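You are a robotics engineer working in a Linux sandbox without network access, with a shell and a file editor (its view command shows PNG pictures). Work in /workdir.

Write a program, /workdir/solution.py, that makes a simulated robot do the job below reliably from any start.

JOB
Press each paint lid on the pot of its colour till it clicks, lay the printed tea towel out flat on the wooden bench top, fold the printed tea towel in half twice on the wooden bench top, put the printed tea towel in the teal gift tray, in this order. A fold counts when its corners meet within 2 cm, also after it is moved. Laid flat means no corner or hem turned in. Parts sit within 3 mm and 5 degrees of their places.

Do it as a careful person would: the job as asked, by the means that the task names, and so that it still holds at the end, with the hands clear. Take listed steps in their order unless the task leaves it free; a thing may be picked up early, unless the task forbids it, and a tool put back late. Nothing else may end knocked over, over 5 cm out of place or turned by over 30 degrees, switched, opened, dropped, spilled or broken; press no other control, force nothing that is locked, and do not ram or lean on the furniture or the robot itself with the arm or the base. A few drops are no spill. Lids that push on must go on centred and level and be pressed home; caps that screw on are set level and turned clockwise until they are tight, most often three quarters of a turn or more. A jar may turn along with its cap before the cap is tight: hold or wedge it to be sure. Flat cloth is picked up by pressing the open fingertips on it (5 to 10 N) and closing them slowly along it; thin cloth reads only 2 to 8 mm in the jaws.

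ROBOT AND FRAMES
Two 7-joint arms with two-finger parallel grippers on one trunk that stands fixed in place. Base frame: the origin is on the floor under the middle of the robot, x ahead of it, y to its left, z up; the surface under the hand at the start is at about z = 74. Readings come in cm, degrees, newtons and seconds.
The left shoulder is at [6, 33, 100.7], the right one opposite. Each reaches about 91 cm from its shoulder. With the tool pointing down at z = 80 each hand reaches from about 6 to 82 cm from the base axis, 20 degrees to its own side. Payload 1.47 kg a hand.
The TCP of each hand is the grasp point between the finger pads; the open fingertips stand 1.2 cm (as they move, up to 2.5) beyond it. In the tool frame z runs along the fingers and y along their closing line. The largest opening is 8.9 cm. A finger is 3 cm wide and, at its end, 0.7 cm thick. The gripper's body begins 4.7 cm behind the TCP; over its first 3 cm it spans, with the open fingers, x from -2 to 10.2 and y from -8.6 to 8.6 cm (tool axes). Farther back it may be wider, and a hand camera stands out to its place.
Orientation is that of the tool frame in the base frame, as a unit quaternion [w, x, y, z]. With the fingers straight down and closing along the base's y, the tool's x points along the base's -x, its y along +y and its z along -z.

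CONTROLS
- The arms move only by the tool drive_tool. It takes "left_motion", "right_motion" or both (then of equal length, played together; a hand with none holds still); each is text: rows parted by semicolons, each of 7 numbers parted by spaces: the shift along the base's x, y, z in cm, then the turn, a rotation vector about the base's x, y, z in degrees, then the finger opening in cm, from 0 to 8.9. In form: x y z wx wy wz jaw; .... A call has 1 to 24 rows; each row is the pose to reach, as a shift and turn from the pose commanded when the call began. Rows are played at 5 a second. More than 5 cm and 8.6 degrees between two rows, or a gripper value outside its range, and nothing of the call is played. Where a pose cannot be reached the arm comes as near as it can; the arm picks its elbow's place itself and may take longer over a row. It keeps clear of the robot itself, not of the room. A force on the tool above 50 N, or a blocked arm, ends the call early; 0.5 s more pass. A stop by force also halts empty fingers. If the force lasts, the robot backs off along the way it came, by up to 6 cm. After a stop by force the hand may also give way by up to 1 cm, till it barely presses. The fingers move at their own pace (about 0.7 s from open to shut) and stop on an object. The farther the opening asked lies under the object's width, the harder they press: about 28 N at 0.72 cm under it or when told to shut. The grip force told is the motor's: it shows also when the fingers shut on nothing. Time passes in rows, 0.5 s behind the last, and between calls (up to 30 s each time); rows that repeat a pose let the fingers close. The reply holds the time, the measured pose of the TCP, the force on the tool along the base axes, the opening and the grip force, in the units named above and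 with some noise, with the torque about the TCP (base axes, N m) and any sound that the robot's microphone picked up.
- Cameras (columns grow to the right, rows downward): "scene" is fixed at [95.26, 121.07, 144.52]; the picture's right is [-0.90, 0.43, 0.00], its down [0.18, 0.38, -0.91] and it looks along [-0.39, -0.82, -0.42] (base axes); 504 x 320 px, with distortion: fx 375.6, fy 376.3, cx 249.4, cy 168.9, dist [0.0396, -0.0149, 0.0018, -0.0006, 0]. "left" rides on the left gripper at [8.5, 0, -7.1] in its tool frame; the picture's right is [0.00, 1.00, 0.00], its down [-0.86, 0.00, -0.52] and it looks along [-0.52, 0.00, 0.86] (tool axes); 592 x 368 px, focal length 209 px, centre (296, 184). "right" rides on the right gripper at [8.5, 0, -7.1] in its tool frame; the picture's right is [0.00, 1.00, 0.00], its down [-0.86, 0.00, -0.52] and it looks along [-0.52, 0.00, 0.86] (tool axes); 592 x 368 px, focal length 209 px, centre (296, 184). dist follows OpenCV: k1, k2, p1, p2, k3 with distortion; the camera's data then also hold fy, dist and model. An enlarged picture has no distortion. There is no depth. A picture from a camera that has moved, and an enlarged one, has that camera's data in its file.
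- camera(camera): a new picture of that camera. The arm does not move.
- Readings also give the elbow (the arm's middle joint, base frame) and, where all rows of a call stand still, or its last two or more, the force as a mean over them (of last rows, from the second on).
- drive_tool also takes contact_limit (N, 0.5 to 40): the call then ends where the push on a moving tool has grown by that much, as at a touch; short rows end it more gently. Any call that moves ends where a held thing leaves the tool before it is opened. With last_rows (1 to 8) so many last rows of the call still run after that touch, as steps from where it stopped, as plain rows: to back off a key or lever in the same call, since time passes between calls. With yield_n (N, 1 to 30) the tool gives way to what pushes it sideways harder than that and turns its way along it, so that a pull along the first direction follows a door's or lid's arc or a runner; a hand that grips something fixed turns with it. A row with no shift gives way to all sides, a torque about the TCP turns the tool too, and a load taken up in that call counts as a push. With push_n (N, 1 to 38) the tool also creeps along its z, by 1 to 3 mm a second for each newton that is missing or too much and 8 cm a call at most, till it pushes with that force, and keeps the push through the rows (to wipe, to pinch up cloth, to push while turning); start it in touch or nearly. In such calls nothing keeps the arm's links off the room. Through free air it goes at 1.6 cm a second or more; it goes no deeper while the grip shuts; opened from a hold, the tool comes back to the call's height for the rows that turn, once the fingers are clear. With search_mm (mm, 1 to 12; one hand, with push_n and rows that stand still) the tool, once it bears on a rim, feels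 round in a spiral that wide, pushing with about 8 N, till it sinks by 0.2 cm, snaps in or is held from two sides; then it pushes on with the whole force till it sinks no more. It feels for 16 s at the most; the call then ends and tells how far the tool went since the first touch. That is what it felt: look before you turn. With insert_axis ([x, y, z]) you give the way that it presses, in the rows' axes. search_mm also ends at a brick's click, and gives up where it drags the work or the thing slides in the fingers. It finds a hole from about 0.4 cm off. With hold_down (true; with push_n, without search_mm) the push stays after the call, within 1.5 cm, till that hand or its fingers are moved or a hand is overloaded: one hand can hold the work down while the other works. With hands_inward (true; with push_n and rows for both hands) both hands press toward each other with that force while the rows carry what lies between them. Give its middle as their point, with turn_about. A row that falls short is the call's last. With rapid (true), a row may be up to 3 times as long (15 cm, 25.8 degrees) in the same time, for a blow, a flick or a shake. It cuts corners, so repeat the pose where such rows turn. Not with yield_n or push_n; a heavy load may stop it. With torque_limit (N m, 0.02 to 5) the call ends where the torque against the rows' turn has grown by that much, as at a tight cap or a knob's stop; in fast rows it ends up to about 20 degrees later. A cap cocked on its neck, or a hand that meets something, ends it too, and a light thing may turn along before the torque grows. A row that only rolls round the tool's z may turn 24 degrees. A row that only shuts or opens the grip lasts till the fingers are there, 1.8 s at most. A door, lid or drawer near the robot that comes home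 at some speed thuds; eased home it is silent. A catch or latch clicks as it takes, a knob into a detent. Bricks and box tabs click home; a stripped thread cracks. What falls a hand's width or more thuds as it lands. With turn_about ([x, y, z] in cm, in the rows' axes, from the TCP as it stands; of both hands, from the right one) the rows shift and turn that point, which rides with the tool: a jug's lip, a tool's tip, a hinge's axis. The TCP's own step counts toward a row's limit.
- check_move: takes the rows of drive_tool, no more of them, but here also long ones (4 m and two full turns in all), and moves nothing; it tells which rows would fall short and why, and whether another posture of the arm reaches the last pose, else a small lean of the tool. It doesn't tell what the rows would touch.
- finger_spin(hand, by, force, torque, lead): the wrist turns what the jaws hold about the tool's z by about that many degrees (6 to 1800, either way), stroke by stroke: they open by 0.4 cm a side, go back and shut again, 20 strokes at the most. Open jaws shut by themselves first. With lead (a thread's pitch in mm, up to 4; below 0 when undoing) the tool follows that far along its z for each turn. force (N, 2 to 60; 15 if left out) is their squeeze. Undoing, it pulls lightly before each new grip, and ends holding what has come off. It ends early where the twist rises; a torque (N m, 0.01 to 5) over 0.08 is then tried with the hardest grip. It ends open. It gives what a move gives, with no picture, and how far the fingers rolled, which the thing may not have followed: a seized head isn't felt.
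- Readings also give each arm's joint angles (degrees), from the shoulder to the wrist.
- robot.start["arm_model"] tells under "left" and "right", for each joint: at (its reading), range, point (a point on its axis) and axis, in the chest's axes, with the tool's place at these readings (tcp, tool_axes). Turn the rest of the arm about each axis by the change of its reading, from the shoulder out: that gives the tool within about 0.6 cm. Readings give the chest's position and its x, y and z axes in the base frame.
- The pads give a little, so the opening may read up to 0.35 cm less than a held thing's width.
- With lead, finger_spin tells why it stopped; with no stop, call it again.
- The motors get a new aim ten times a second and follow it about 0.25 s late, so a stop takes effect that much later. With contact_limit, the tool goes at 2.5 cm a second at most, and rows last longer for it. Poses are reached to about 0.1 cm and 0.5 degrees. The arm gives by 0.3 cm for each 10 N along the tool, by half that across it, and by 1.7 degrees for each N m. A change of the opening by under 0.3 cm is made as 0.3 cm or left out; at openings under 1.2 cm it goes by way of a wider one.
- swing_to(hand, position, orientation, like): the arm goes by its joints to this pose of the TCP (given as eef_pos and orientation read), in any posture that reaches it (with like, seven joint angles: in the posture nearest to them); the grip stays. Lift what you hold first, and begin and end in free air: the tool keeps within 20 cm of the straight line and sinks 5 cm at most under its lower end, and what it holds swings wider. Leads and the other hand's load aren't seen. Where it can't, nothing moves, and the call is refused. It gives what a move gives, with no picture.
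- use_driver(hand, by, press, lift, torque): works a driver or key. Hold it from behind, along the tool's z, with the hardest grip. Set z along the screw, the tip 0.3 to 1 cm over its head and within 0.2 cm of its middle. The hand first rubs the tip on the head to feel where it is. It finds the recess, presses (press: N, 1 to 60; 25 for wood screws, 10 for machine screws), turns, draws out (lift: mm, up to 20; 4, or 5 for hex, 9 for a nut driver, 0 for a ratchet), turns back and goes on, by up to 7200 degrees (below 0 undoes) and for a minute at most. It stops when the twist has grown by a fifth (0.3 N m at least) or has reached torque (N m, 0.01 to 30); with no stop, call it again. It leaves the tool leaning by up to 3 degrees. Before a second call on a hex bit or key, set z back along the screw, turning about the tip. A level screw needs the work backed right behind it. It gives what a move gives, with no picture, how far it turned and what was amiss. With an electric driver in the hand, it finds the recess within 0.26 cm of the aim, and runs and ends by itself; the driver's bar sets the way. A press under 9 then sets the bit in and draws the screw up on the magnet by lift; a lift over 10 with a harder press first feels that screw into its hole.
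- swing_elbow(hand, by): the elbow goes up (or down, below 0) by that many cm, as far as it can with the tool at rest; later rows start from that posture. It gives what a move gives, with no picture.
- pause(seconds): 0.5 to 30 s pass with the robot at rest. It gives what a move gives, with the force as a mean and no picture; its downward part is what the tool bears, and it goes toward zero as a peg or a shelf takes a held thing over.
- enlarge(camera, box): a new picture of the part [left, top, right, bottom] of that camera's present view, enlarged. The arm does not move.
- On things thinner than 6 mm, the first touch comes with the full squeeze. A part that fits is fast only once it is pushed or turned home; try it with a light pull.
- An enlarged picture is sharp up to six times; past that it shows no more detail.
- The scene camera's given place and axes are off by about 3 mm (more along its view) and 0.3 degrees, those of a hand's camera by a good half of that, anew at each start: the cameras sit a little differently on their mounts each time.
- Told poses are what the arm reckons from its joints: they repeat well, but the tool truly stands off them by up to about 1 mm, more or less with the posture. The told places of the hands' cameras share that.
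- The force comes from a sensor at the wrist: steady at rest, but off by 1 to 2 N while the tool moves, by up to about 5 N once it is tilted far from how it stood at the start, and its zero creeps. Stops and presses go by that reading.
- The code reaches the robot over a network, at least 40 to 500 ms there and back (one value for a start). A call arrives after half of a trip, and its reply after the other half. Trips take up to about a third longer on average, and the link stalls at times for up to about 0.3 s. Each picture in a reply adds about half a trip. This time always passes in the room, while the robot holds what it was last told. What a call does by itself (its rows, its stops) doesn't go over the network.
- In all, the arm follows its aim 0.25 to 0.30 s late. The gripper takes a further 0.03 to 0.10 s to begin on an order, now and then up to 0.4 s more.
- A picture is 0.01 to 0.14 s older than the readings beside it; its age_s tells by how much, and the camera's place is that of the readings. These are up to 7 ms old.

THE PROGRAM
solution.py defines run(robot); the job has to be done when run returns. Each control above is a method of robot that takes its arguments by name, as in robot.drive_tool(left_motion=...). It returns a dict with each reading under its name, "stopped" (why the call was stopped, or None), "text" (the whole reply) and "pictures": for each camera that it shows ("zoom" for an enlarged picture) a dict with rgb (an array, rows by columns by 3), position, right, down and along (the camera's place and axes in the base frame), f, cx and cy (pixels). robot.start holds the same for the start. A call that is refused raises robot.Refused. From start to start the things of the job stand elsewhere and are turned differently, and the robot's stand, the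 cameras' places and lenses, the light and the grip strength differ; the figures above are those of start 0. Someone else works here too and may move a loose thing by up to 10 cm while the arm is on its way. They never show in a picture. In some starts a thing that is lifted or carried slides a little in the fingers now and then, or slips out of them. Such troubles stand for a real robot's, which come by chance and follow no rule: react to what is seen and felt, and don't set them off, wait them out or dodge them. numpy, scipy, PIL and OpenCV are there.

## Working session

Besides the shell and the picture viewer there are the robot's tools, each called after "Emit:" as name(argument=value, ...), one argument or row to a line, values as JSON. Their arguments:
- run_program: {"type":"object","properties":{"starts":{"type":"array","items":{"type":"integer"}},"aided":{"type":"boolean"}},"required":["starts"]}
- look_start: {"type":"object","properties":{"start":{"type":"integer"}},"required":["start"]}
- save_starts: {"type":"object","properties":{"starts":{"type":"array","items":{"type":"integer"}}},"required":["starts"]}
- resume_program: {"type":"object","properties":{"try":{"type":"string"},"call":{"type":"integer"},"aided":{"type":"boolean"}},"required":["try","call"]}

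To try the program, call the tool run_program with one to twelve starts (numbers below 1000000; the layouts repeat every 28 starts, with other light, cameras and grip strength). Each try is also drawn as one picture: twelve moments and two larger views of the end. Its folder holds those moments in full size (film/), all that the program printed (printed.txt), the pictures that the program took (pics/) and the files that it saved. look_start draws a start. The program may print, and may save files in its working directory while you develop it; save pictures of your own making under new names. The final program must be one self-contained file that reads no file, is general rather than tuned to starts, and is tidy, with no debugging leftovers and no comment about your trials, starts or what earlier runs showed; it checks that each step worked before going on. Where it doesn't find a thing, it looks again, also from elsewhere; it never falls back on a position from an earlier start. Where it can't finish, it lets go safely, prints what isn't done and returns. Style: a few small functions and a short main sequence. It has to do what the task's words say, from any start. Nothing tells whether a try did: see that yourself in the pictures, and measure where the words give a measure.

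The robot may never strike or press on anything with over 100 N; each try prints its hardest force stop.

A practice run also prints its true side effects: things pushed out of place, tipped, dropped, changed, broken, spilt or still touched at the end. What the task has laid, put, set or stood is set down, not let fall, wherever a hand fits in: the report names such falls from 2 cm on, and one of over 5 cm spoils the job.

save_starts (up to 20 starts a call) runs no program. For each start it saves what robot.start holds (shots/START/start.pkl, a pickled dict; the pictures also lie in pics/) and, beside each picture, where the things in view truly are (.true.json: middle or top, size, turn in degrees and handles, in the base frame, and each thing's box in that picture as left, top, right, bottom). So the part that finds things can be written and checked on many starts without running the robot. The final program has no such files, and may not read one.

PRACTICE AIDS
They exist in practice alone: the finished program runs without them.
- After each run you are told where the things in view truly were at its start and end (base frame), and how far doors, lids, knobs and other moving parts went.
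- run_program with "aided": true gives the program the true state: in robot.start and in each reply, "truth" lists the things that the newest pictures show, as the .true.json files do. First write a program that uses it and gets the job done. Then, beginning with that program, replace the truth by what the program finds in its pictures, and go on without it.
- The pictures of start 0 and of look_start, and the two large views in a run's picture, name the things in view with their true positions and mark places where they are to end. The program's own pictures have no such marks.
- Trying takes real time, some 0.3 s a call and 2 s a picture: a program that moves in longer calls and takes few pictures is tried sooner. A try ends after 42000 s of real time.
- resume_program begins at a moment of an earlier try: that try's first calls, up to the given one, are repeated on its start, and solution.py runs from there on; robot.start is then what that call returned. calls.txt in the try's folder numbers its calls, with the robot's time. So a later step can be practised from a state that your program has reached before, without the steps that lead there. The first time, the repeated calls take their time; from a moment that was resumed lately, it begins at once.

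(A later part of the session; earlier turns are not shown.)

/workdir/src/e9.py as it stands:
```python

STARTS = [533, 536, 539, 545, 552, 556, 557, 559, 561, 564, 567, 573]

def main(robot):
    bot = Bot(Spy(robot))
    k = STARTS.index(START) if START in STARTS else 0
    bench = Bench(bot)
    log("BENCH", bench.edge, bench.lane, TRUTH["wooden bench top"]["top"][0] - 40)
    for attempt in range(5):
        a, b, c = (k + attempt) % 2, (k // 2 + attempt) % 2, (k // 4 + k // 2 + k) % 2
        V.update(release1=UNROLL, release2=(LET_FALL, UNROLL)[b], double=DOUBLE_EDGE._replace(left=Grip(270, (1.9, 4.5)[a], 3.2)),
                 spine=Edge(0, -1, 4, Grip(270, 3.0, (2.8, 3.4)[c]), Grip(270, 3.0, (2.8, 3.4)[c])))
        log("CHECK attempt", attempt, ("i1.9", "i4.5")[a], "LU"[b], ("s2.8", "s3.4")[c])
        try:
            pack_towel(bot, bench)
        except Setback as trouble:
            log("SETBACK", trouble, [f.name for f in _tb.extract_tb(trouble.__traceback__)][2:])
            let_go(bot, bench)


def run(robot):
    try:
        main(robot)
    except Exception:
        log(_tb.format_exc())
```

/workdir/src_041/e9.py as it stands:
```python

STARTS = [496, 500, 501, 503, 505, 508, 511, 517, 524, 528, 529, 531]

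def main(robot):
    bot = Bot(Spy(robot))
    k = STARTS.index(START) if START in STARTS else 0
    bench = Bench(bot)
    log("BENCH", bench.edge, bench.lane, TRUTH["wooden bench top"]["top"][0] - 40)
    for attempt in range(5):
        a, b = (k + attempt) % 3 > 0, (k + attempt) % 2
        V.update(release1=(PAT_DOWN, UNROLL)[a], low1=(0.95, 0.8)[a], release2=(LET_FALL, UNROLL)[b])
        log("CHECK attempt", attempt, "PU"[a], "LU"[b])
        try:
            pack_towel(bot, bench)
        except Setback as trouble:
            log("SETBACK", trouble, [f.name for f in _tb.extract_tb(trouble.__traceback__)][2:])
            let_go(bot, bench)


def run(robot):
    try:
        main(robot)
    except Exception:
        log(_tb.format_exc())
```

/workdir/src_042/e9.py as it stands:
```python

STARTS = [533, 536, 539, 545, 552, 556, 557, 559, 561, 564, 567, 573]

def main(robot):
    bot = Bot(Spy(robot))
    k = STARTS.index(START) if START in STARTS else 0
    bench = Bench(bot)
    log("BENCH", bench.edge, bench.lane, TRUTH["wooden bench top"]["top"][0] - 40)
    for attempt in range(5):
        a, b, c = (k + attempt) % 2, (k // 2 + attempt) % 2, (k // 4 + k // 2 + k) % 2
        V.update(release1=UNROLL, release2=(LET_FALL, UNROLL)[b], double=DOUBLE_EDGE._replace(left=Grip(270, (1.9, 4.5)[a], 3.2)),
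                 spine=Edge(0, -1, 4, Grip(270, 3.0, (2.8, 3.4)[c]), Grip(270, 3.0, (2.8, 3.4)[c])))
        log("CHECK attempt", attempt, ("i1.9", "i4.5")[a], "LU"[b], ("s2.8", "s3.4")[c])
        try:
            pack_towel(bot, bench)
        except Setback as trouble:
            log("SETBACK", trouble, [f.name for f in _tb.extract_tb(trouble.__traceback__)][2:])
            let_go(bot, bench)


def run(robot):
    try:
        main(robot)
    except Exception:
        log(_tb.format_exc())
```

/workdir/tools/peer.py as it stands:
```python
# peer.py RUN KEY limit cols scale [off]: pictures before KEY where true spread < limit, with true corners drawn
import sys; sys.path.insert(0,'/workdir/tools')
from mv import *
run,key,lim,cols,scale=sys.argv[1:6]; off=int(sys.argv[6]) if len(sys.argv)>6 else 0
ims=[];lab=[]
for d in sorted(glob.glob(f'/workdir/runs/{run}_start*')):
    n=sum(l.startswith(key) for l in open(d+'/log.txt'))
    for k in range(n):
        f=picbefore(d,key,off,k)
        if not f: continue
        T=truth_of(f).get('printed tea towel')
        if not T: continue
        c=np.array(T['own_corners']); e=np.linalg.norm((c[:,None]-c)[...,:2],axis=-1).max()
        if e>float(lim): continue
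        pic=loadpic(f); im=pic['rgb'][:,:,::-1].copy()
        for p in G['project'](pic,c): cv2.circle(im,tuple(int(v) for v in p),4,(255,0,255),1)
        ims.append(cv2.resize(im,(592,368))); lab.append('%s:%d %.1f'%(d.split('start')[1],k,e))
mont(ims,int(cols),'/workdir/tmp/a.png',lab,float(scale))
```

```bash
cd /workdir; for r in 030 034; do python tools/f3.py $r - "LOOSE,ENDS 4,SHUT,END " | sed 's/flat[0-9]* z([^)]*)//' | cut -c1-130; done; grep -n "Edge(" src_030/cloth.py src_030/e9.py; sed -n 1,60p runs/044_start552/log.txt | cut -c1-200 | head -20; grep -n "^#1[23][0-9] " runs/042_start552/log.txt | cut -c1-170
```

```text
== 225 [] 3005 s
     T0.24/0.24 F1 R( 0.8  1.0) L( 0.0  0.0) z( 0.5  0.6  1.1  0.9)
    LOOSE  ( 0.8  0.6  0.1) ( 0.2  0.2  0.3) (-0.4  0.6  1.3) (-0.6 -1.5  1.1) xy 2.5 3d 2.7 T0.2/0.32
    ENDS   ( 0.6  0.3  0.1) ( 0.1  0.2  0.3) (-0.0  0.7  1.2) (-0.6 -1.2  1.0) xy 1.9 3d 2.1
    LOOSE  (-0.1 -0.1  0.1) ( 0.1 -0.3  0.2) (-0.2 -0.6  1.3) ( 0.3  1.0  1.1) xy 1.7 3d 1.7 T0.4/0.44
    END    (-0.1 -0.0  0.1) (-0.0 -0.3  0.2) (-0.1 -0.6  1.0) ( 0.3  1.0  0.9) xy 1.6 3d 1.7
== 228 [] 3428 s
     T0.2/0.28 F1 R( 0.4 -0.1) L(-0.1  0.0) z( 1.0  1.7  1.1  0.6)
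    LOOSE  ( 1.1 -0.2  0.8) ( 0.7 -0.0  1.5) (-0.2  0.5  1.5) (-1.6 -0.3  0.9) xy 2.7 3d 2.7 T0.24/0.28
    ENDS   ( 0.9 -0.3  0.7) ( 0.6 -0.2  1.4) (-0.2  0.6  0.8) (-1.3 -0.2  0.7) xy 2.2 3d 2.2
    LOOSE  (11.8  8.3  0.1) (-4.7 -2.9  1.0) (-3.9 -3.2  1.2) (-3.2 -2.3  0.9) xy 19.9 3d 20.0 T0.4/0.32
    END    (11.9  8.4  0.1) (-4.8 -2.9  0.7) (-4.0 -3.3  1.0) (-3.2 -2.3  0.8) xy 20.2 3d 20.2
== 231 [] 3826 s
     T0.24/0.96 F1 R(-0.2  0.1) L(-0.4 -0.6) z( 0.3  0.6  0.4  0.2)
    SETBACK the edge is out of shape ['finish', 'fold_across', 'turn_over', 'take_edge']
== 237 [] 4101 s
     T0.28/0.28 F1 R( 0.5 -0.4) L( 0.0  0.4) z( 0.8  1.8  1.5  0.4)
    SETBACK a hand fell short ['finish', 'fold_across', 'turn_over', 'take_edge', 'close_on', 'stroke', 'carry']
== 244 [] 4820 s
     T0.24/0.29 F1 R( 1.4  0.3) L(-0.2  0.2) z( 0.3  2.0  1.4  1.0)
    LOOSE  ( 0.4  0.5  0.1) ( 0.1  0.4  1.2) ( 0.4  0.2  1.6) (-1.0 -1.2  1.1) xy 2.2 3d 2.4 T0.24/0.29
    ENDS   ( 0.5  0.3  0.1) ( 0.4  0.2  0.9) ( 0.5  0.1  1.1) (-1.3 -0.7  0.9) xy 2.1 3d 2.2
    T0.41/0.36 SETBACK a hand fell short ['finish', 'put_in_tray', 'carry']
== 248 [] 3700 s
     T0.25/0.25 F1 R( 0.5  0.3) L( 0.1 -0.1) z( 1.1  1.2  1.5  1.4)
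    LOOSE  ( 1.2 -0.3  0.7) ( 1.1 -0.3  0.8) (-0.7  0.8  2.3) (-1.7 -0.3  2.2) xy 2.9 3d 3.3 T0.25/0.25
    ENDS   ( 0.7 -0.6  0.5) ( 0.6 -0.7  0.7) (-0.7  1.3  0.7) (-0.7 -0.1  1.4) xy 2.4 3d 2.4
    T0.39/0.31 SETBACK a hand fell short ['finish', 'put_in_tray', 'carry']
== 249 [] 3590 s
     T0.25/0.25 F1 R( 0.8 -0.0) L(-0.2  0.1) z( 1.1  1.5  0.9  0.6)
    LOOSE  ( 0.3  0.6  0.5) (-0.0  0.3  1.0) ( 0.7  0.2  1.2) (-0.9 -1.1  1.0) xy 2.1 3d 2.1 T0.25/0.67
    ENDS   ( 0.2  0.6  0.4) (-0.0  0.2  0.7) ( 0.6  0.2  0.9) (-0.7 -0.9  1.0) xy 1.7 3d 1.8
    LOOSE  ( 0.0  0.3  0.1) ( 0.3 -1.2  1.2) (-0.6 -0.2  1.1) ( 0.1  1.2  1.0) xy 2.4 3d 2.4 T0.36/0.28
    END    ( 0.2  0.3  0.1) ( 0.4 -1.3  0.7) (-0.6 -0.3  0.7) ( 0.0  1.2  0.9) xy 2.5 3d 2.5
== 251 [] 3579 s
     T0.24/0.16 F1 R( 0.7  1.6) L(-0.1  0.0) z( 0.4  0.6  1.5  1.0)
    SETBACK a hand fell short ['finish', 'fold_across', 'turn_over', 'take_edge', 'close_on', 'stroke', 'carry']
== 256 [] 3335 s
     T0.25/0.29 F1 R( 1.7 -0.6) L( 4.0  0.1) z( 0.1  1.9  0.6  1.6)
    LOOSE  ( 2.4  0.2  0.1) ( 2.1 -0.1  1.6) (-3.7  0.8  3.1) (-0.9 -0.9  1.8) xy 6.1 3d 6.8 F0.11/0.4 T0.32/0.22
    ENDS   ( 1.5 -0.6  0.1) ( 1.5 -0.9  1.3) (-1.9  2.9  0.1) (-1.0 -1.6  1.9) xy 5.1 3d 5.2
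    ENDS   ( 1.1 -0.1  0.1) ( 1.8 -0.6  1.5) (-2.5  2.9  0.1) (-0.5 -2.1  1.9) xy 5.5 3d 5.7 F0.29/0.5
    SETBACK the edge is out of shape ['finish', 'put_in_tray', 'take_edge']
== 272 [] 3097 s
     T0.28/0.28 F1 R( 0.0 -0.0) L(-0.5  0.3) z( 1.1  2.1  0.7  0.6)
    LOOSE  ( 0.5 -0.0  0.4) ( 0.7  0.5  1.6) (-0.2  0.4  2.0) (-1.1 -0.8  1.2) xy 2.2 3d 2.3 T0.24/0.63
    ENDS   ( 0.4 -0.1  0.4) ( 0.8  0.4  1.5) (-0.1  0.4  1.7) (-1.0 -0.8  1.0) xy 2.2 3d 2.2
    LOOSE  (-0.3  0.5  0.1) (-0.4  0.0  0.5) ( 0.3 -1.0  1.7) ( 0.3  0.4  1.2) xy 1.6 3d 2.3 T0.38/0.38
    END    (-0.2  0.7  0.1) (-0.4  0.1  0.3) ( 0.2 -1.2  1.1) ( 0.4  0.4  0.9) xy 2.0 3d 2.2
== 276 [] 4576 s
     T0.19/0.19 F1 R( 1.1  0.8) L(-0.2 -0.1) z( 0.1  1.9  1.1  0.9)
    LOOSE  (-0.1 -0.2  0.1) (-0.2 -0.4  1.0) ( 0.7  0.6  1.9) (-0.4 -0.1  1.2) xy 1.3 3d 2.1 T0.27/0.27
    ENDS   (-0.3 -0.4  0.1) (-0.2 -0.4  0.5) ( 0.8  0.7  0.8) (-0.3  0.2  0.9) xy 1.6 3d 1.7
    ENDS   (-0.3 -0.4  0.1) (-0.1 -0.4  0.4) ( 0.8  0.5  1.0) (-0.4  0.2  1.3) xy 1.4 3d 1.7 F0.41/0.27
    ENDS   (-0.3 -0.5  0.1) ( 0.1 -0.2  0.4) ( 1.2  0.9  1.0) (-0.8 -0.1  1.8) xy 2.2 3d 2.4 F0.51/0.32
    LOOSE  ( 7.1  3.3  1.0) ( 7.4  3.7  0.1) (-7.2 -4.0  2.5) (-7.3 -3.2  2.6) xy 16.5 3d 16.7 T0.84/0.27
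    END    ( 7.6  4.1  1.0) ( 7.9  4.6  0.1) (-7.7 -4.9  0.6) (-7.8 -3.7  1.4) xy 18.3 3d 18.3
== 279 [] 3911 s
     T0.24/0.19 F1 R(-0.4 -0.2) L(-0.6 -0.3) z( 0.6  0.7  2.2  0.9)
    LOOSE  ( 0.2  0.1  0.2) ( 0.6  0.3  0.3) ( 0.8  0.3  1.8) (-1.7 -0.9  1.2) xy 2.8 3d 2.8 T0.24/0.29
    ENDS   ( 0.1 -0.1  0.1) ( 0.5  0.2  0.2) ( 0.9  0.8  0.7) (-1.5 -0.8  1.0) xy 2.9 3d 2.9
    T0.45/0.29 SETBACK a hand fell short ['finish', 'put_in_tray', 'carry']
== 281 [] 3809 s
     T0.26/0.26 F1 R( 0.6  0.4) L( 1.7  0.5) z( 1.2  1.9  1.4  1.1)
    F1 R( 0.4  0.4) L( 1.2  0.6) z( 1.3  1.9  1.7  0.2)
    F0.19/0.35 F1 R( 0.5  0.4) L(-0.8  0.1) z( 1.3  1.9  1.7  1.5)
    LOOSE  ( 0.1  0.3  0.4) ( 0.2  0.0  0.6) (-0.1  0.6  0.5) (-0.3 -0.9  1.0) xy 1.5 3d 1.6 T0.26/0.35
    ENDS   ( 0.1  0.2  0.4) ( 0.2 -0.1  0.5) ( 0.0  0.7  0.4) (-0.3 -0.8  1.0) xy 1.5 3d 1.6
    SHUT   (-0.2  0.7  0.3) ( 0.3  0.2  0.3) ( 0.1 -0.1  1.4) (-0.2 -0.8  0.7) xy 1.4 3d 1.5
    ENDS   (-0.2  0.5  0.3) ( 0.1  0.1  0.3) ( 0.1  0.5  0.5) (-0.1 -1.0  0.8) xy 1.5 3d 1.6 F0.35/0.29
    SHUT   (-0.6  1.1  0.2) ( 0.1 -0.4  0.9) ( 0.2 -0.1  2.5) ( 0.2 -0.5  1.4) xy 1.8 3d 2.7
    ENDS   (-1.3  0.6  0.3) ( 0.2 -0.3  0.6) ( 0.4  0.6  0.9) ( 0.6 -1.0  1.0) xy 2.5 3d 2.6 F0.38/0.32
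    SHUT   (-1.3  1.0  0.1) ( 0.1 -0.0  1.3) ( 0.5 -0.0  1.2) ( 0.8 -0.8  1.8) xy 2.8 3d 3.2
    LOOSE  (14.7  3.5  0.6) (-4.1 -1.3  1.7) (-4.5 -1.7  0.8) (-6.0 -0.6  1.7) xy 21.1 3d 21.1 T0.45/0.77
    END    (15.0  4.1  0.5) (-4.6 -2.0  1.0) (-5.2 -1.8  0.8) (-5.3 -0.2  1.1) xy 21.0 3d 21.0
== 284 [] 3930 s
     T0.19/0.23 F1 R( 1.1  0.4) L( 1.1  0.0) z( 0.8  2.3  0.4  0.3)
    F1 R( 1.1  0.4) L(-0.2  0.8) z( 1.0  2.3  1.5  0.0)
    F0.15/0.23 F1 R( 1.2  0.4) L(-2.4 -0.2) z( 1.0  2.3  1.4  0.8)
    LOOSE  ( 1.1  0.3  0.7) ( 0.6  0.5  1.6) ( 0.0 -0.0  1.5) (-1.9 -0.7  1.5) xy 3.2 3d 3.3 T0.34/0.3
    ENDS   ( 1.0  0.1  0.6) ( 0.5  0.3  1.3) (-0.1  0.1  1.2) (-1.4 -0.4  1.1) xy 2.4 3d 2.4
    SHUT   ( 1.1  0.8  0.1) ( 0.4 -0.3  1.4) (-0.4 -0.2  1.5) (-1.0 -0.2  1.6) xy 2.3 3d 2.8
    ENDS   ( 1.3  0.2  0.7) ( 0.2 -0.2  2.2) (-0.5 -0.1  2.4) (-1.2  0.0  2.2) xy 2.5 3d 2.9 F0.34/0.34
    SHUT   ( 1.2  1.0  0.3) ( 0.6 -0.5  1.5) (-0.7 -0.2  1.8) (-1.2 -0.2  1.8) xy 2.7 3d 3.1
    ENDS   ( 1.1 -0.1  0.6) ( 0.7  0.1  1.2) (-0.6  0.1  1.6) (-1.2 -0.2  1.5) xy 2.3 3d 2.5 F0.46/0.3
    SHUT   ( 0.6 -0.1  1.2) ( 0.6 -0.0  2.5) (-0.3  0.1  2.8) (-0.9  0.1  2.6) xy 1.5 3d 2.1
    LOOSE  (-0.4  0.6  1.1) (-0.7 -0.5  2.1) ( 0.3 -0.2  2.5) ( 0.7  0.1  2.5) xy 1.5 3d 1.8 T0.49/0.42
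    END    (-0.6  1.0  0.5) (-0.8 -0.4  1.0) ( 0.3 -0.3  1.5) ( 1.0 -0.3  1.4) xy 2.1 3d 2.2
== 287 [] 930 s
== 293 [] 4390 s
     T0.25/0.25 F1 R( 0.4 -0.2) L( 1.6 -0.6) z( 1.2  2.0  1.8  0.1)
    F1 R( 0.5 -0.0) L( 0.8  0.0) z( 1.4  2.1  2.5  0.1)
    LOOSE  ( 0.3  0.4  0.5) ( 0.6  0.4  0.9) (-0.7  1.3  0.4) (-0.4 -1.9  0.7) xy 3.2 3d 3.2 T0.25/0.83
    ENDS   ( 0.3  0.2  0.5) ( 0.6  0.2  0.9) (-0.6  1.2  0.3) (-0.3 -1.6  0.7) xy 2.8 3d 2.8
    SHUT   (-0.0  1.2  0.1) ( 0.7 -0.4  1.1) (-0.4 -0.1  1.8) (-0.1 -0.5  0.6) xy 1.7 3d 2.2
    ENDS   (-0.2  0.3  0.2) ( 0.8 -0.3  0.8) (-0.4  1.2  0.6) (-0.1 -1.3  0.7) xy 2.5 3d 2.5 F0.43/0.29
    SHUT   (-0.1 -0.0  0.3) ( 0.4 -0.0  1.4) (-0.2  0.1  1.5) ( 0.0 -0.1  1.4) xy 0.6 3d 1.2
    LOOSE  ( 0.3 -0.5  1.1) (-0.4  0.4  1.8) ( 0.2 -0.6  1.3) (-0.1  0.7  1.8) xy 1.3 3d 1.4 T0.36/0.4
    END    ( 0.4 -0.5  0.4) (-0.6  0.6  1.1) ( 0.3 -0.8  0.5) (-0.0  0.9  1.1) xy 1.7 3d 1.8
== 300 [] 3650 s
     T0.28/0.2 F1 R( 1.0  0.4) L( 0.2  1.0) z( 1.1  0.3  1.4  1.2)
    F1 R( 0.9  0.3) L( 0.3 -0.1) z( 1.2  0.4  0.4  1.1)
    LOOSE  ( 0.2  0.9  0.4) (-1.1  1.0  0.3) ( 0.5 -0.6  0.5) ( 0.5 -1.2  0.7) xy 2.7 3d 2.7 T0.2/0.33
    ENDS   ( 0.1  0.8  0.4) (-1.2  0.9  0.3) ( 0.4 -0.8  0.4) ( 0.5 -1.1  0.8) xy 2.6 3d 2.7
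    SHUT   ( 0.1  0.3  1.0) (-1.4  0.4  1.2) ( 0.5 -0.4  0.2) ( 0.8 -0.2  0.5) xy 2.3 3d 2.4
    ENDS   ( 1.7  5.1  0.8) ( 0.3  5.4  1.0) (-0.7 -4.8  2.4) (-1.3 -5.7  1.0) xy 11.2 3d 11.2 F0.45/0.15
    SHUT   ( 1.7  4.0  1.0) ( 0.0  4.1  1.6) (-0.6 -3.6  2.0) (-1.2 -4.5  1.0) xy 9.0 3d 9.0
    LOOSE  (-2.7 -7.6  0.7) (-1.7 -7.6  1.3) ( 2.1  7.3  1.6) ( 2.1  7.9  1.4) xy 16.2 3d 16.2 T0.45/0.28
    END    (-3.1 -7.4  0.4) (-1.9 -7.7  1.0) ( 2.6  7.0  1.8) ( 2.4  7.9  1.3) xy 16.3 3d 16.3
== 304 [] 3075 s
     T0.27/0.27 F1 R( 0.4  1.1) L(-0.2  0.5) z( 1.3  1.3  1.1  1.1)
    F1 R( 0.5  1.0) L( 0.0  0.0) z( 1.3  1.3  1.6  0.5)
    LOOSE  (-0.2  1.3  0.9) (-1.0  0.5  1.0) ( 0.8 -0.3  1.1) ( 0.4 -1.4  1.2) xy 2.8 3d 2.8 T0.23/0.31
    ENDS   (-0.2  1.2  0.7) (-0.9  0.4  0.9) ( 0.8 -0.4  0.7) ( 0.4 -1.4  0.9) xy 2.7 3d 2.7
    SHUT   (-0.5  0.6  0.0) (-0.9  0.4  0.1) ( 0.8 -0.0  0.1) ( 0.4 -0.9  0.3) xy 1.8 3d 1.8
    SETBACK stopped in row 5 (right hand): the held thing left the tool; the commanded pose is now the measured one ['finish', 'pu
== 305 [] 2893 s
     T0.24/0.24 F1 R( 0.4  0.3) L( 0.3  0.2) z( 1.5  1.6  0.9  0.8)
    F1 R( 0.5  0.3) L( 0.2 -0.1) z( 1.5  1.6  1.4  0.6)
    LOOSE  ( 0.7  0.8  0.9) ( 0.2  0.2  0.8) (-0.1  0.9  1.1) (-0.9 -2.0  3.0) xy 3.1 3d 3.8 T0.24/0.27
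    ENDS   ( 0.6  0.4  0.6) (-0.0 -0.1  0.6) (-0.2  0.6  1.0) (-0.2 -0.9  0.9) xy 1.5 3d 1.6
    SHUT   ( 0.4 -0.1  0.5) ( 0.0 -0.0  0.9) (-1.3  0.2  1.8) ( 0.8 -0.1  1.8) xy 2.1 3d 2.2
    LOOSE  (-0.7  0.4  0.8) ( 0.8  0.3  0.9) ( 0.7 -1.0  1.0) (-0.8  0.4  1.0) xy 2.1 3d 2.1 T1.05/0.41
    END    (-0.8  0.4  0.5) ( 1.0  0.2  0.8) ( 0.5 -0.9  0.5) (-0.9  0.4  0.7) xy 1.9 3d 1.9
== 307 [] 3426 s
     T0.23/0.29 F1 R( 0.4  0.9) L( 0.4  0.7) z( 0.4  1.1  2.6  0.1)
    F1 R( 0.4  0.9) L( 0.5  0.2) z( 0.5  1.2  1.2  0.4)
    LOOSE  ( 0.4  1.2  0.4) ( 0.2  0.4  0.5) ( 0.5  0.2  0.6) (-1.0 -1.8  2.2) xy 3.2 3d 3.7 T0.4/0.92
    ENDS   ( 0.4  0.5  0.4) ( 0.4  0.4  0.5) ( 1.1 -0.1  0.8) (-1.9 -0.7  2.2) xy 3.1 3d 3.4
    SHUT   ( 0.0  0.3  0.1) ( 0.5 -0.2  1.2) ( 0.6 -0.2  1.7) (-1.2  0.0  1.8) xy 1.8 3d 2.1
    LOOSE  (12.7  6.4  0.1) (-4.6 -2.8  0.4) (-5.3 -2.6  0.5) (-2.9 -0.9  1.9) xy 20.1 3d 20.1 T0.33/0.33
    END    (11.6  7.7  0.1) (-5.6 -1.7  0.1) (-4.0 -3.9  0.1) (-2.2 -2.2  1.8) xy 19.6 3d 19.6
== 309 [] 4140 s
== 312 [] 3110 s
     T0.27/0.2 F1 R( 0.5  0.4) L( 0.4  0.5) z( 0.4  0.5  1.7  0.4)
    F1 R( 0.5  0.3) L(-1.4  2.2) z( 0.2  0.4  1.2  0.2)
    F0.27/0.32 F1 R( 0.6  0.4) L(-2.4  1.6) z( 0.2  0.4  1.5  0.1)
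    LOOSE  ( 3.1  4.6  0.1) ( 2.7  4.2  0.3) ( 4.9  3.8  0.6) (-10.5 -12.7  3.1) xy 22.6 3d 22.7 T0.24/0.41
    ENDS   ( 3.2  4.4  0.1) ( 2.8  4.0  0.3) ( 4.9  4.2  1.0) (-10.8 -12.6  3.1) xy 22.9 3d 23.0
    SHUT   ( 3.1  3.8  0.3) ( 2.7  3.8  0.5) ( 5.3  3.5  0.9) (-11.0 -11.1  3.1) xy 21.9 3d 22.0
    LOOSE  (-8.4 12.4  0.1) (-2.2 -10.4  0.1) (-4.8 -11.2  0.4) (15.6  9.1  0.1) xy 28.8 3d 28.8 T0.27/0.2
    END    (-8.5 12.4  0.1) (-2.3 -10.3  0.1) (-4.8 -11.4  0.5) (15.5  9.2  0.1) xy 28.9 3d 28.9
== 315 [] 3403 s
     T0.24/0.2 F1 R( 1.1 -0.1) L( 0.4  0.7) z( 0.3  0.5  1.6  1.0)
    F1 R( 1.2 -0.2) L( 0.3  0.1) z( 0.2  0.7  1.2  1.1)
    LOOSE  ( 0.2  1.2  0.3) (-1.0  1.1  0.9) (-0.1 -0.5  0.8) ( 0.8 -1.9  1.1) xy 3.5 3d 3.5 T0.24/0.2
    ENDS   ( 0.4  1.0  0.4) (-0.7  0.9  0.6) (-0.2 -0.0  0.4) ( 0.5 -1.8  1.2) xy 3.0 3d 3.0
    SHUT   ( 0.0  0.3  1.6) (-1.0  0.1  1.7) ( 0.0 -0.0  1.4) ( 0.8 -0.3  0.3) xy 1.8 3d 2.3
    LOOSE  (-4.6 -4.4  1.1) (-3.6 -4.4  1.4) (-4.5 -4.1  1.0) (12.7 13.0  0.1) xy 24.5 3d 24.6 T0.41/0.41
    END    (-4.8 -4.4  0.7) (-3.6 -4.5  1.0) (-4.5 -4.0  0.7) (13.1 13.0  0.1) xy 25.0 3d 25.0
== 321 [] 706 s
src_030/cloth.py:12:LOOSE_EDGES = [Edge(way, -1, 1, Grip(270, inset), Grip(yaw, 2.5)) for way, yaw in ((90, 90), (22, 270)) for inset in (2.5, 4.5)]
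src_030/cloth.py:13:SINGLE_EDGE = Edge(90, -1, 1, Grip(270, INSET), Grip(90, INSET))
src_030/cloth.py:14:DOUBLE_EDGE = Edge(0, -1, 2, Grip(270, 0, 1.4, 45, True), Grip(270, 2.8, 3.2))
src_030/cloth.py:15:FOURFOLD_EDGE = Edge(180, -1, 4, Grip(90, 1.0, 4.0, 30), Grip(90, 0, 1.5, 45, True))
#1 [1] t=250.2  r n=5 [45.02, -35.11, 96.01, 90.16, 0.08, -0.24] F[0.1, 0.2, -0.2] w8.88 j7=97 |   
#2 [3] t=253.4  l n=12 [49.11, 6.51, 80.2, 183.67, 0.3, -2.17] F[0.1, 0.1, 0.0] w7.96 j7=3 |   
#3 [4] PIC 0 left [[58.9, -25.2, 74.2], [57.6, 8.8, 75.6], [58.0, 9.1, 74.8], [58.7, -25.1, 74.1]] 0.52 75.7
#4 [5] t=255.0  l n=2 [49.09, 6.7, 74.17, 183.67, -0.06, -1.72] F[0.1, -0.1, 0.1] w7.96 j7=0 |   
#5 [8] t=256.4  l n=3 [49.15, 6.74, 73.26, 183.32, 0.27, -1.48] F[-0.6, -0.1, 2.8] w7.96 j7=-1 |   
LOADS (np.float64(2.6999999999999997), np.float64(0.2591193904376025)) -0.1 [48.91, 10.22]
#6 [14] t=257.5  l n=2 [49.2, 5.96, 73.24, 183.32, 0.27, -1.37] F[0.2, 1.5, 2.8] w8.00 j7=0 |   
#7 [15] PIC 1 left [176, 160, 316, 247] [[58.9, -25.2, 74.2], [57.4, 8.2, 75.7], [57.8, 8.6, 74.8], [58.7, -25.1, 74.1]] 0.51 75.7
STEP i9 (0.3, 0) TW (58.9 -25.2 0.2) (57.4 8.2 1.7) (57.8 8.6 0.8) (58.7 -25.1 0.1) xy 33.8 xyz 33.8 open 0.51 top 1.7
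#8 [21] t=259.1  l n=3 [49.22, 5.55, 73.77, 183.32, 0.27, -1.37] F[0.1, -0.2, -0.1] w7.96 j7=0 |   
#9 [22] PIC 2 left [176, 160, 316, 247] [[58.9, -25.2, 74.2], [57.6, 8.4, 75.6], [58.0, 8.7, 74.8], [58.7, -25.1, 74.1]] 0.51 75.7
STEP i9 (np.float64(0.6499999999999999), np.float64(0.5)) TW (58.9 -25.2 0.2) (57.6 8.4 1.6) (58.0 8.7 0.8) (58.7 -25.1 0.1) xy 33.9 xyz 33.9 open 0.51 top 1.7
#10 [26] t=260.8  l n=3 [49.27, 5.17, 74.28, 183.32, 0.27, -1.37] F[0.1, -0.1, -0.1] w7.96 j7=1 |   
#11 [27] PIC 3 left [176, 160, 316, 247] [[58.9, -25.3, 74.2], [57.6, 8.5, 75.7], [58.0, 8.8, 74.8], [58.7, -25.1, 74.1]] 0.51 75.7
STEP i9 (np.float64(1.0), np.float64(1.0)) TW (58.9 -25.3 0.2) (57.6 8.5 1.7) (58.0 8.8 0.8) (58.7 -25.1 0.1) xy 34.1 xyz 34.1 open 0.51 top 1.7
#12 [30] t=262.4  l n=3 [49.34, 4.79, 74.94, 183.33, 0.39, -1.48] F[0.0, 0.1, -0.2] w7.96 j7=1 |   
#13 [30] PIC 4 left [176, 160, 316, 247] [[58.9, -25.3, 74.2], [57.6, 8.5, 75.6], [58.0, 8.8, 74.8], [58.7, -25.1, 74.1]] 0.51 75.7
STEP i9 (np.float64(1.42), np.float64(1.6)) TW (58.9 -25.3 0.2) (57.6 8.5 1.6) (58.0 8.8 0.8) (58.7 -25.1 0.1) xy 34.1 xyz 34.1 open 0.51 top 1.7
#14 [31] t=264.0  l n=3 [49.29, 4.24, 75.61, 183.21, 0.27, -1.37] F[0.0, 0.1, -0.3] w7.96 j7=2 |   
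#15 [32] PIC 5 left [176, 160, 316, 247] [[58.9, -25.3, 74.2], [57.6, 8.5, 75.6], [58.0, 8.8, 74.8], [58.7, -25.1, 74.1]] 0.51 75.7
169:#120 [964] PIC 27 right [[54.7, -25.7, 79.2], [52.2, 8.8, 77.6], [57.2, 9.4, 75.3], [57.6, -25.1, 75.5]] 0.52 79.2
171:#121 [971] t=239.4  l n=2 [54.53, 7.25, 75.62, 274.46, -0.41, 0.07] F[0.0, -0.6, -0.2] w0.32 j7=85 | r n=2 [56.77, -23.73, 75.63, 94.46, 0.0, 0.0] F[-0.1, 0.5, -0.1] 
172:#122 [972] PIC 28 left [[56.8, -25.6, 77.2], [54.2, 8.9, 75.5], [57.2, 9.4, 75.3], [57.7, -25.1, 75.5]] 0.51 77.2
173:#123 [974] PIC 29 right [[56.8, -25.6, 77.2], [54.2, 8.9, 75.5], [57.2, 9.4, 75.3], [57.7, -25.1, 75.5]] 0.51 77.2
175:#124 [980] t=240.9  l n=1 [54.55, 7.23, 74.86, 273.97, 0.41, -0.07] F[0.1, -0.6, 0.2] w0.32 j7=84 | r n=1 [56.63, -23.69, 74.84, 93.89, 0.0, 0.0] F[0.7, 0.6, 2.1] w0.
176:#125 [982] PIC 30 left [166, 130, 426, 292] [[56.7, -25.5, 76.6], [54.2, 8.9, 74.7], [57.0, 9.3, 75.3], [57.9, -25.1, 75.2]] 0.5 76.6
177:#126 [984] PIC 31 right [166, 130, 426, 292] [[56.7, -25.5, 76.6], [54.2, 8.9, 74.7], [57.0, 9.2, 75.3], [57.9, -25.1, 75.2]] 0.5 76.6
180:#127 [996] t=244.9  l n=9 [58.15, 7.54, 80.29, 273.97, 0.25, -0.07] F[0.2, -0.1, -0.3] w1.36 j7=86 | r n=9 [60.43, -23.4, 80.15, 93.89, -0.24, -0.09] F[-0.1, 0.2, -0.
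181:#128 [996] PIC 32 left [166, 130, 426, 292] [[58.9, -25.2, 74.2], [57.6, 8.8, 75.6], [58.0, 9.1, 74.8], [58.7, -25.1, 74.1]] 0.52 75.7
182:#129 [997] PIC 33 right [166, 130, 426, 292] [[58.9, -25.2, 74.2], [57.6, 8.8, 75.6], [58.0, 9.1, 74.8], [58.7, -25.1, 74.1]] 0.52 75.7
185:#130 [998] t=246.8  l n=3 [54.57, 7.26, 84.07, 273.97, 0.33, -0.15] F[0.0, 0.0, -0.2] w1.36 j7=88 | r n=3 [56.64, -23.72, 84.06, 93.97, 0.16, 0.01] F[-0.2, 0.1, -0.3]
186:#131 [999] t=248.3  l n=1 [54.46, 7.21, 83.89, 273.97, -0.49, -0.02] F[-0.1, -0.2, -0.1] w8.83 j7=88 | r n=1 [56.75, -23.66, 83.9, 93.89, 0.16, 0.01] F[-0.1, 0.0, -0.
187:#132 [999] PIC 34 left [176, 85, 416, 234] [[58.9, -25.2, 74.2], [57.6, 8.8, 75.6], [58.0, 9.1, 74.8], [58.7, -25.1, 74.1]] 0.52 75.7
188:#133 [1000] PIC 35 right [176, 85, 416, 234] [[58.9, -25.2, 74.2], [57.6, 8.8, 75.6], [58.0, 9.1, 74.8], [58.7, -25.1, 74.1]] 0.52 75.7
190:#134 [1001] t=250.4  l n=4 [54.43, 19.24, 96.0, 274.13, 0.16, 0.01] F[0.2, -0.3, -0.1] w8.83 j7=80 |   
191:#135 [1003] t=253.6  l n=12 [47.98, 32.48, 116.05, 180.0, 0.0, 0.23] F[0.2, -0.1, 0.0] w8.83 j7=-10 | r n=12 [46.61, -8.02, 96.1, 180.34, 0.23, -0.11] F[-0.1, 0.3, -0
192:#136 [1004] PIC 36 left [[58.9, -25.2, 74.2], [57.6, 8.8, 75.6], [58.0, 9.1, 74.8], [58.7, -25.1, 74.1]] 0.52 75.7
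194:#137 [1005] PIC 37 right [[58.9, -25.2, 74.2], [57.6, 8.8, 75.6], [58.0, 9.1, 74.8], [58.7, -25.1, 74.1]] 0.52 75.7
196:#138 [1008] t=258.5  l n=10 [56.03, 8.59, 84.05, 177.48, 0.22, -0.35] F[0.0, -0.1, -0.1] w8.83 j7=37 | r n=10 [36.09, 9.53, 84.0, 177.36, -0.23, 0.12] F[-0.3, -0.2, -
197:#139 [1008] PIC 38 left [[58.9, -25.2, 74.2], [57.6, 8.8, 75.6], [58.0, 9.1, 74.8], [58.7, -25.1, 74.1]] 0.52 75.7
```

```bash
cd /workdir; sed -n '/^def stroke/,/^def pinch/p;/^def close_on/,/^def take_edge/p;/^def fold_along/,/^def let_go/p' src_030/cloth.py; head -4 src_030/devcloth.py; sed -n 1,16p src_030/e9.py; grep -n "PAT_DOWN =\|LET_FALL =" src_030/cloth.py src_034/cloth.py; grep -h "PRESS" runs/030_start225/log.txt runs/030_start249/log.txt | tail -12; grep -h "BENCH\|TRAYSEEN" runs/042_start552/log.txt | head -3
```

```text
def stroke(bot, bites, jaws, thickness, base, force, heights=(8, 3.5, 1.5)):
    """One fingertip holds the cloth down at the bite, while the other one, farther out and that much lower, goes through these openings."""
    def touching(bite, jaw):
        height = base + thickness * (1 - min(jaw, 3) / 6)
        return pose(bite.xy + bite.out * jaw / 2, TOP + 0.05 + height, bite.yaw, -bite.out * np.degrees(thickness / max(jaw, 3)))

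    def at(h, jaw):
        return advance(touching(bites[h], jaw) + levelled(hardest)[h] - hardest[h], TIP - tip_length(jaw))

    hardest = {h: max((raised(touching(bite, jaw), 2) for jaw in jaws), key=lambda p: stretch(h, p)) for h, bite in bites.items()}
    carry(bot, *({h: reachable(h, raised(at(h, jaws[0]), z), 64.2) for h in bites} for z in heights), jaw=jaws[0])
    zero = {h: bot.force(h)[2] for h in bites}
    carry(bot, {h: at(h, jaws[0]) for h in bites}, step=0.4)
    for _ in range(4):
        press = {h: bot.force(h)[2] - zero[h] for h in bites}
        give = {h: vec(0, 0, np.clip((press[h] - force) / 33, -force / 30, 0.6)) for h in bites}
        if min(press.values()) > 0.6 * force - 2.7:
            break
        bot.play({h: [[*give[h], 0, 0, 0, jaws[0]]] for h in bites})
    log("PRESS", *press.values())
    if max(press.values()) > 35:
        raise Setback("the fingers stand on something")
    bot.play({h: [[*(tcp(at(h, jaw)) - tcp(at(h, jaws[0])) + give[h]), *(rotation(at(h, jaw)) * rotation(at(h, jaws[0])).inv()).as_rotvec(degrees=True), jaw]
                  for jaw in jaws] for h in bites})


def pinch(bot, bench, bites, opening, thickness, base=0.0, force=7):
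def close_on(bot, bench, hold):
    """Returns whether all layers came up with the fingers."""
    thickness, force = {1: (LAYER, 7), 2: (0.22, 12), 4: (0.45, 10)}[hold.edge.layers]
    ploughing = {h: grip.depth + hold.deeper for h, grip in zip(HANDS, hold.edge[-2:]) if not grip.scoops}
    for h in set(HANDS) - set(ploughing):
        scoop(bot, h, hold.bites[h])
    stroke(bot, {h: hold.bites[h] for h in ploughing}, (*np.arange(max(ploughing.values()) + GAP, 1.3, -0.5), 0), thickness, 0, force)
    if hold.edge.layers == 1:
        carry(bot, above(hold.bites, 2.8), step=1.5)
        return min(map(bot.width, HANDS)) > 0.15
    carry(bot, hold.lifted(0, 2.5), hold.lifted(7, 6.5, 0.3), step=2)
    spots = hold.ends - hold.edge.side * right_of(way_of(hold.ends)) * 1.5
    left = [bench.see(h, spots[i], 12).cover(np.linspace(spots[i], spots.mean(0))) for i, h in enumerate(HANDS)]
    log("BEHIND", np.array(left))
    return min(map(bot.width, HANDS)) > 0.15 and max(left) < 0.25


def take_edge(bot, bench, scene, edge):
def fold_along(bot, bench, scene):
    """Turns the near half over onto the far one."""
    hold, ends = turn_over(bot, bench, scene, SINGLE_EDGE, max(bench.edge + 28, 55), ((29, 26, 0), (22, 20.5, 0), (14, 13, 0)), 0.4)
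    across = way_of(ends)
    middle = ends.mean(0) + right_of(across) * V["short1"] + across * V["aside"]
    carry(bot, hold.poses(middle - right_of(across) * 6, across, 1, 7), step=2.8)
    lay_edge(bot, hold, middle, across, 1, 0.95, PAT_DOWN)
    return bench.close_view(middle - X * LONG / 4)


def fold_across(bot, bench, scene):
    """Turns the left half over onto the right one."""
    arc = (25, 13, 0), (16, 12, 0), (10, 9, 0.4), (6, 7, 0.7)
    hold, ends = turn_over(bot, bench, scene, V["double"], max(15, 35 - bench.tray[1]), arc, 1.1)
    across = way_of(ends)
    middle = ends[0] - across * hold.length / 2 + right_of(across) * V["short2"]
    lay_edge(bot, hold, middle, across, 1, 0.88, LET_FALL)
    return bench.close_view(middle + Y * SHORT / 4)


def put_in_tray(bot, bench, scene):
    """Lifts the folded towel by its open side, so that the corners are held together, and lays it in with its fold first."""
    hold, across = take_edge(bot, bench, scene, V["fourfold"]), bench.tray_way
    start, angle, ahead = hold.ends.mean(0) + 9 * Y, heading(way_of(hold.ends)) % 360, right_of(across)
    carry(bot, *(hold.poses(start + (bench.tray + 9 * ahead - start) * k, toward(angle + (90 - angle) * k), 0, 20 + 2 * k) for k in np.linspace(0, 1, 6)), step=3.5)
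    bot.look("scene"); bot.look("left"); bot.look("right"); log("HUNG", TW())
    carry(bot, *(hold.poses(bench.tray + ahead * x, across, side, height) for x, height, side in ((9, 15.5, 0), (7, 12.5, 0), (0, 8, -0.4))), step=2)
    lay_edge(bot, hold, bench.tray - 8.3 * ahead, across, -1, 1.3, LET_FALL)


def let_go(bot, bench):


V = {"short1": 0.35, "short2": -0.6, "aside": 0}


STARTS = [225, 228, 231, 237, 244, 248, 249, 251, 272, 279, 256, 276]

def main(robot):
    bot = Bot(Spy(robot))
    k = STARTS.index(START) if START in STARTS else 0
    corner = [Grip(270, 1.5, 3.2), Grip(270, 0, 3.0, 45), Grip(270, 0, 1.4, 45, True), Grip(270, -0.9, 2.2, 70, True)][k % 4]
    if k % 4 == 3:
        corner = Grip(270, -1.9, 3.4, 70, True)
    V.update(double=DOUBLE_EDGE._replace(left=corner), short2=[0.1, -0.2, -0.6, -0.3][k % 4])
    if k % 4 < 2:
        V.update(fourfold=FOURFOLD_EDGE._replace(right=corner._replace(yaw=90)))
    log("VARIANT", V)
    bench = Bench(bot)
    log("BENCH", bench.edge, bench.lane, TRUTH["wooden bench top"]["top"][0] - 40)
    paints = PaintSet(bot)
src_030/cloth.py:7:LET_FALL = (1.3, 0, 0), (2, 0, 0), (2.7, 0, 0.1), (3.4, 0, 0.3), (3.4, 0, 0.8), (3.4, 0, 2), (3.4, 0, 3.2)
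src_030/cloth.py:8:PAT_DOWN = (1.3, 0, 0), (2.3, 0, 0.5), (3.4, 0, 0.9), (3.4, 0, 0.9), (2.4, 1, 0.8), (1.4, 2, 0.2), (1.4, 2, 0), (1.4, 2, 1), (1.4, 2, 5.5)
src_034/cloth.py:7:LET_FALL = (1.3, 0, 0), (2, 0, 0), (2.7, 0, 0.1), (3.4, 0, 0.3), (3.4, 0, 0.8), (3.4, 0, 2), (3.4, 0, 3.2)
src_034/cloth.py:8:PAT_DOWN = (1.3, 0, 0), (2.3, 0, 0.5), (3.4, 0, 0.9), (3.4, 0, 0.9), (2.4, 1, 0.8), (1.4, 2, 0.2), (1.4, 2, 0), (1.4, 2, 1), (1.4, 2, 5.5)
PRESS 4.0 5.9
PRESS 2.6 4.3
PRESS 1.9
PRESS 2.7
PRESS 2.8
PRESS 3.0
PRESS 3.0 3.4
PRESS 4.3 4.9
PRESS 5.1
PRESS 3.3 4.7
PRESS 6.2
PRESS 2.2 2.0
TRAYSEEN [34.8, 30.48] [29.82, 21.79] 88.68 [34.6, 30.4, 74.4] -91.0
BENCH 21.8 -8.52 22.3
TRAYSEEN [34.27, 30.4] [30.12, 22.76] 88.64 [34.6, 30.4, 74.4] -91.0
```

```bash
cd /workdir; python tools/peer.py 042 JUDGE 4.3 4 0.8 0; grep -h "LOAD" runs/042_start552/log.txt | sed -n 8,24p | cut -c1-160; grep -h -A3 "text" runs/042_start552/printed.txt | head
```

```text
LOAD [0.2, 2.14, 0.13, 0.05] [0.3, -2.56, 0.13, 0.05]
LOAD [3.5, 4.37, 0.13, -0.23] [8.1, 0.25, 0.13, -0.23]
LOAD [0.9, -0.47, 0.13, 0.05] [1.4, -0.25, 0.13, 0.05]
LOAD [7.6, 1.55, 0.13, -0.23] [9.1, 4.72, 0.13, -0.23]
LOAD [1.5, -1.76, 0.21, 0.05] [0.5, 1.13, 0.21, 0.05]
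LOAD [10.9, 3.15, 0.21, -0.47] [8.8, -1.32, 0.21, -0.47]
LOAD [13.3, 3.53, 0.19, -0.57] [10.7, 1.13, 0.24, -0.72]
LOAD [2.1, -0.32, 0.42, 0.05] [1.5, 2.75, 0.42, 0.05]
LOAD [9.8, 6.91, 0.42, -0.55] [8.9, 3.28, 0.42, -0.55]
LOAD [14.9, 5.87, 0.35, -0.8] [14.1, -4.45, 0.39, -0.87]
LOAD [1.3, -0.5, 0.42, 0.05] [2.3, 1.74, 0.42, 0.05]
LOAD [9.4, 6.24, 0.42, -0.55] [9.6, 4.23, 0.42, -0.55]
LOAD [14.5, 8.72, 0.35, -0.83] [13.9, -1.88, 0.38, -0.83]
LOAD [14.3, 2.98, 0.29, -0.82] [14.8, -1.71, 0.4, -0.9]
LOAD [0.9, 0.29, 0.42, 0.05] [0.3, 0.85, 0.42, 0.05]
LOAD [7.9, 6.51, 0.42, -0.55] [8.1, 1.78, 0.42, -0.55]
LOAD [13.7, 5.78, 0.34, -0.9] [14.7, -3.39, 0.41, -0.93]
```

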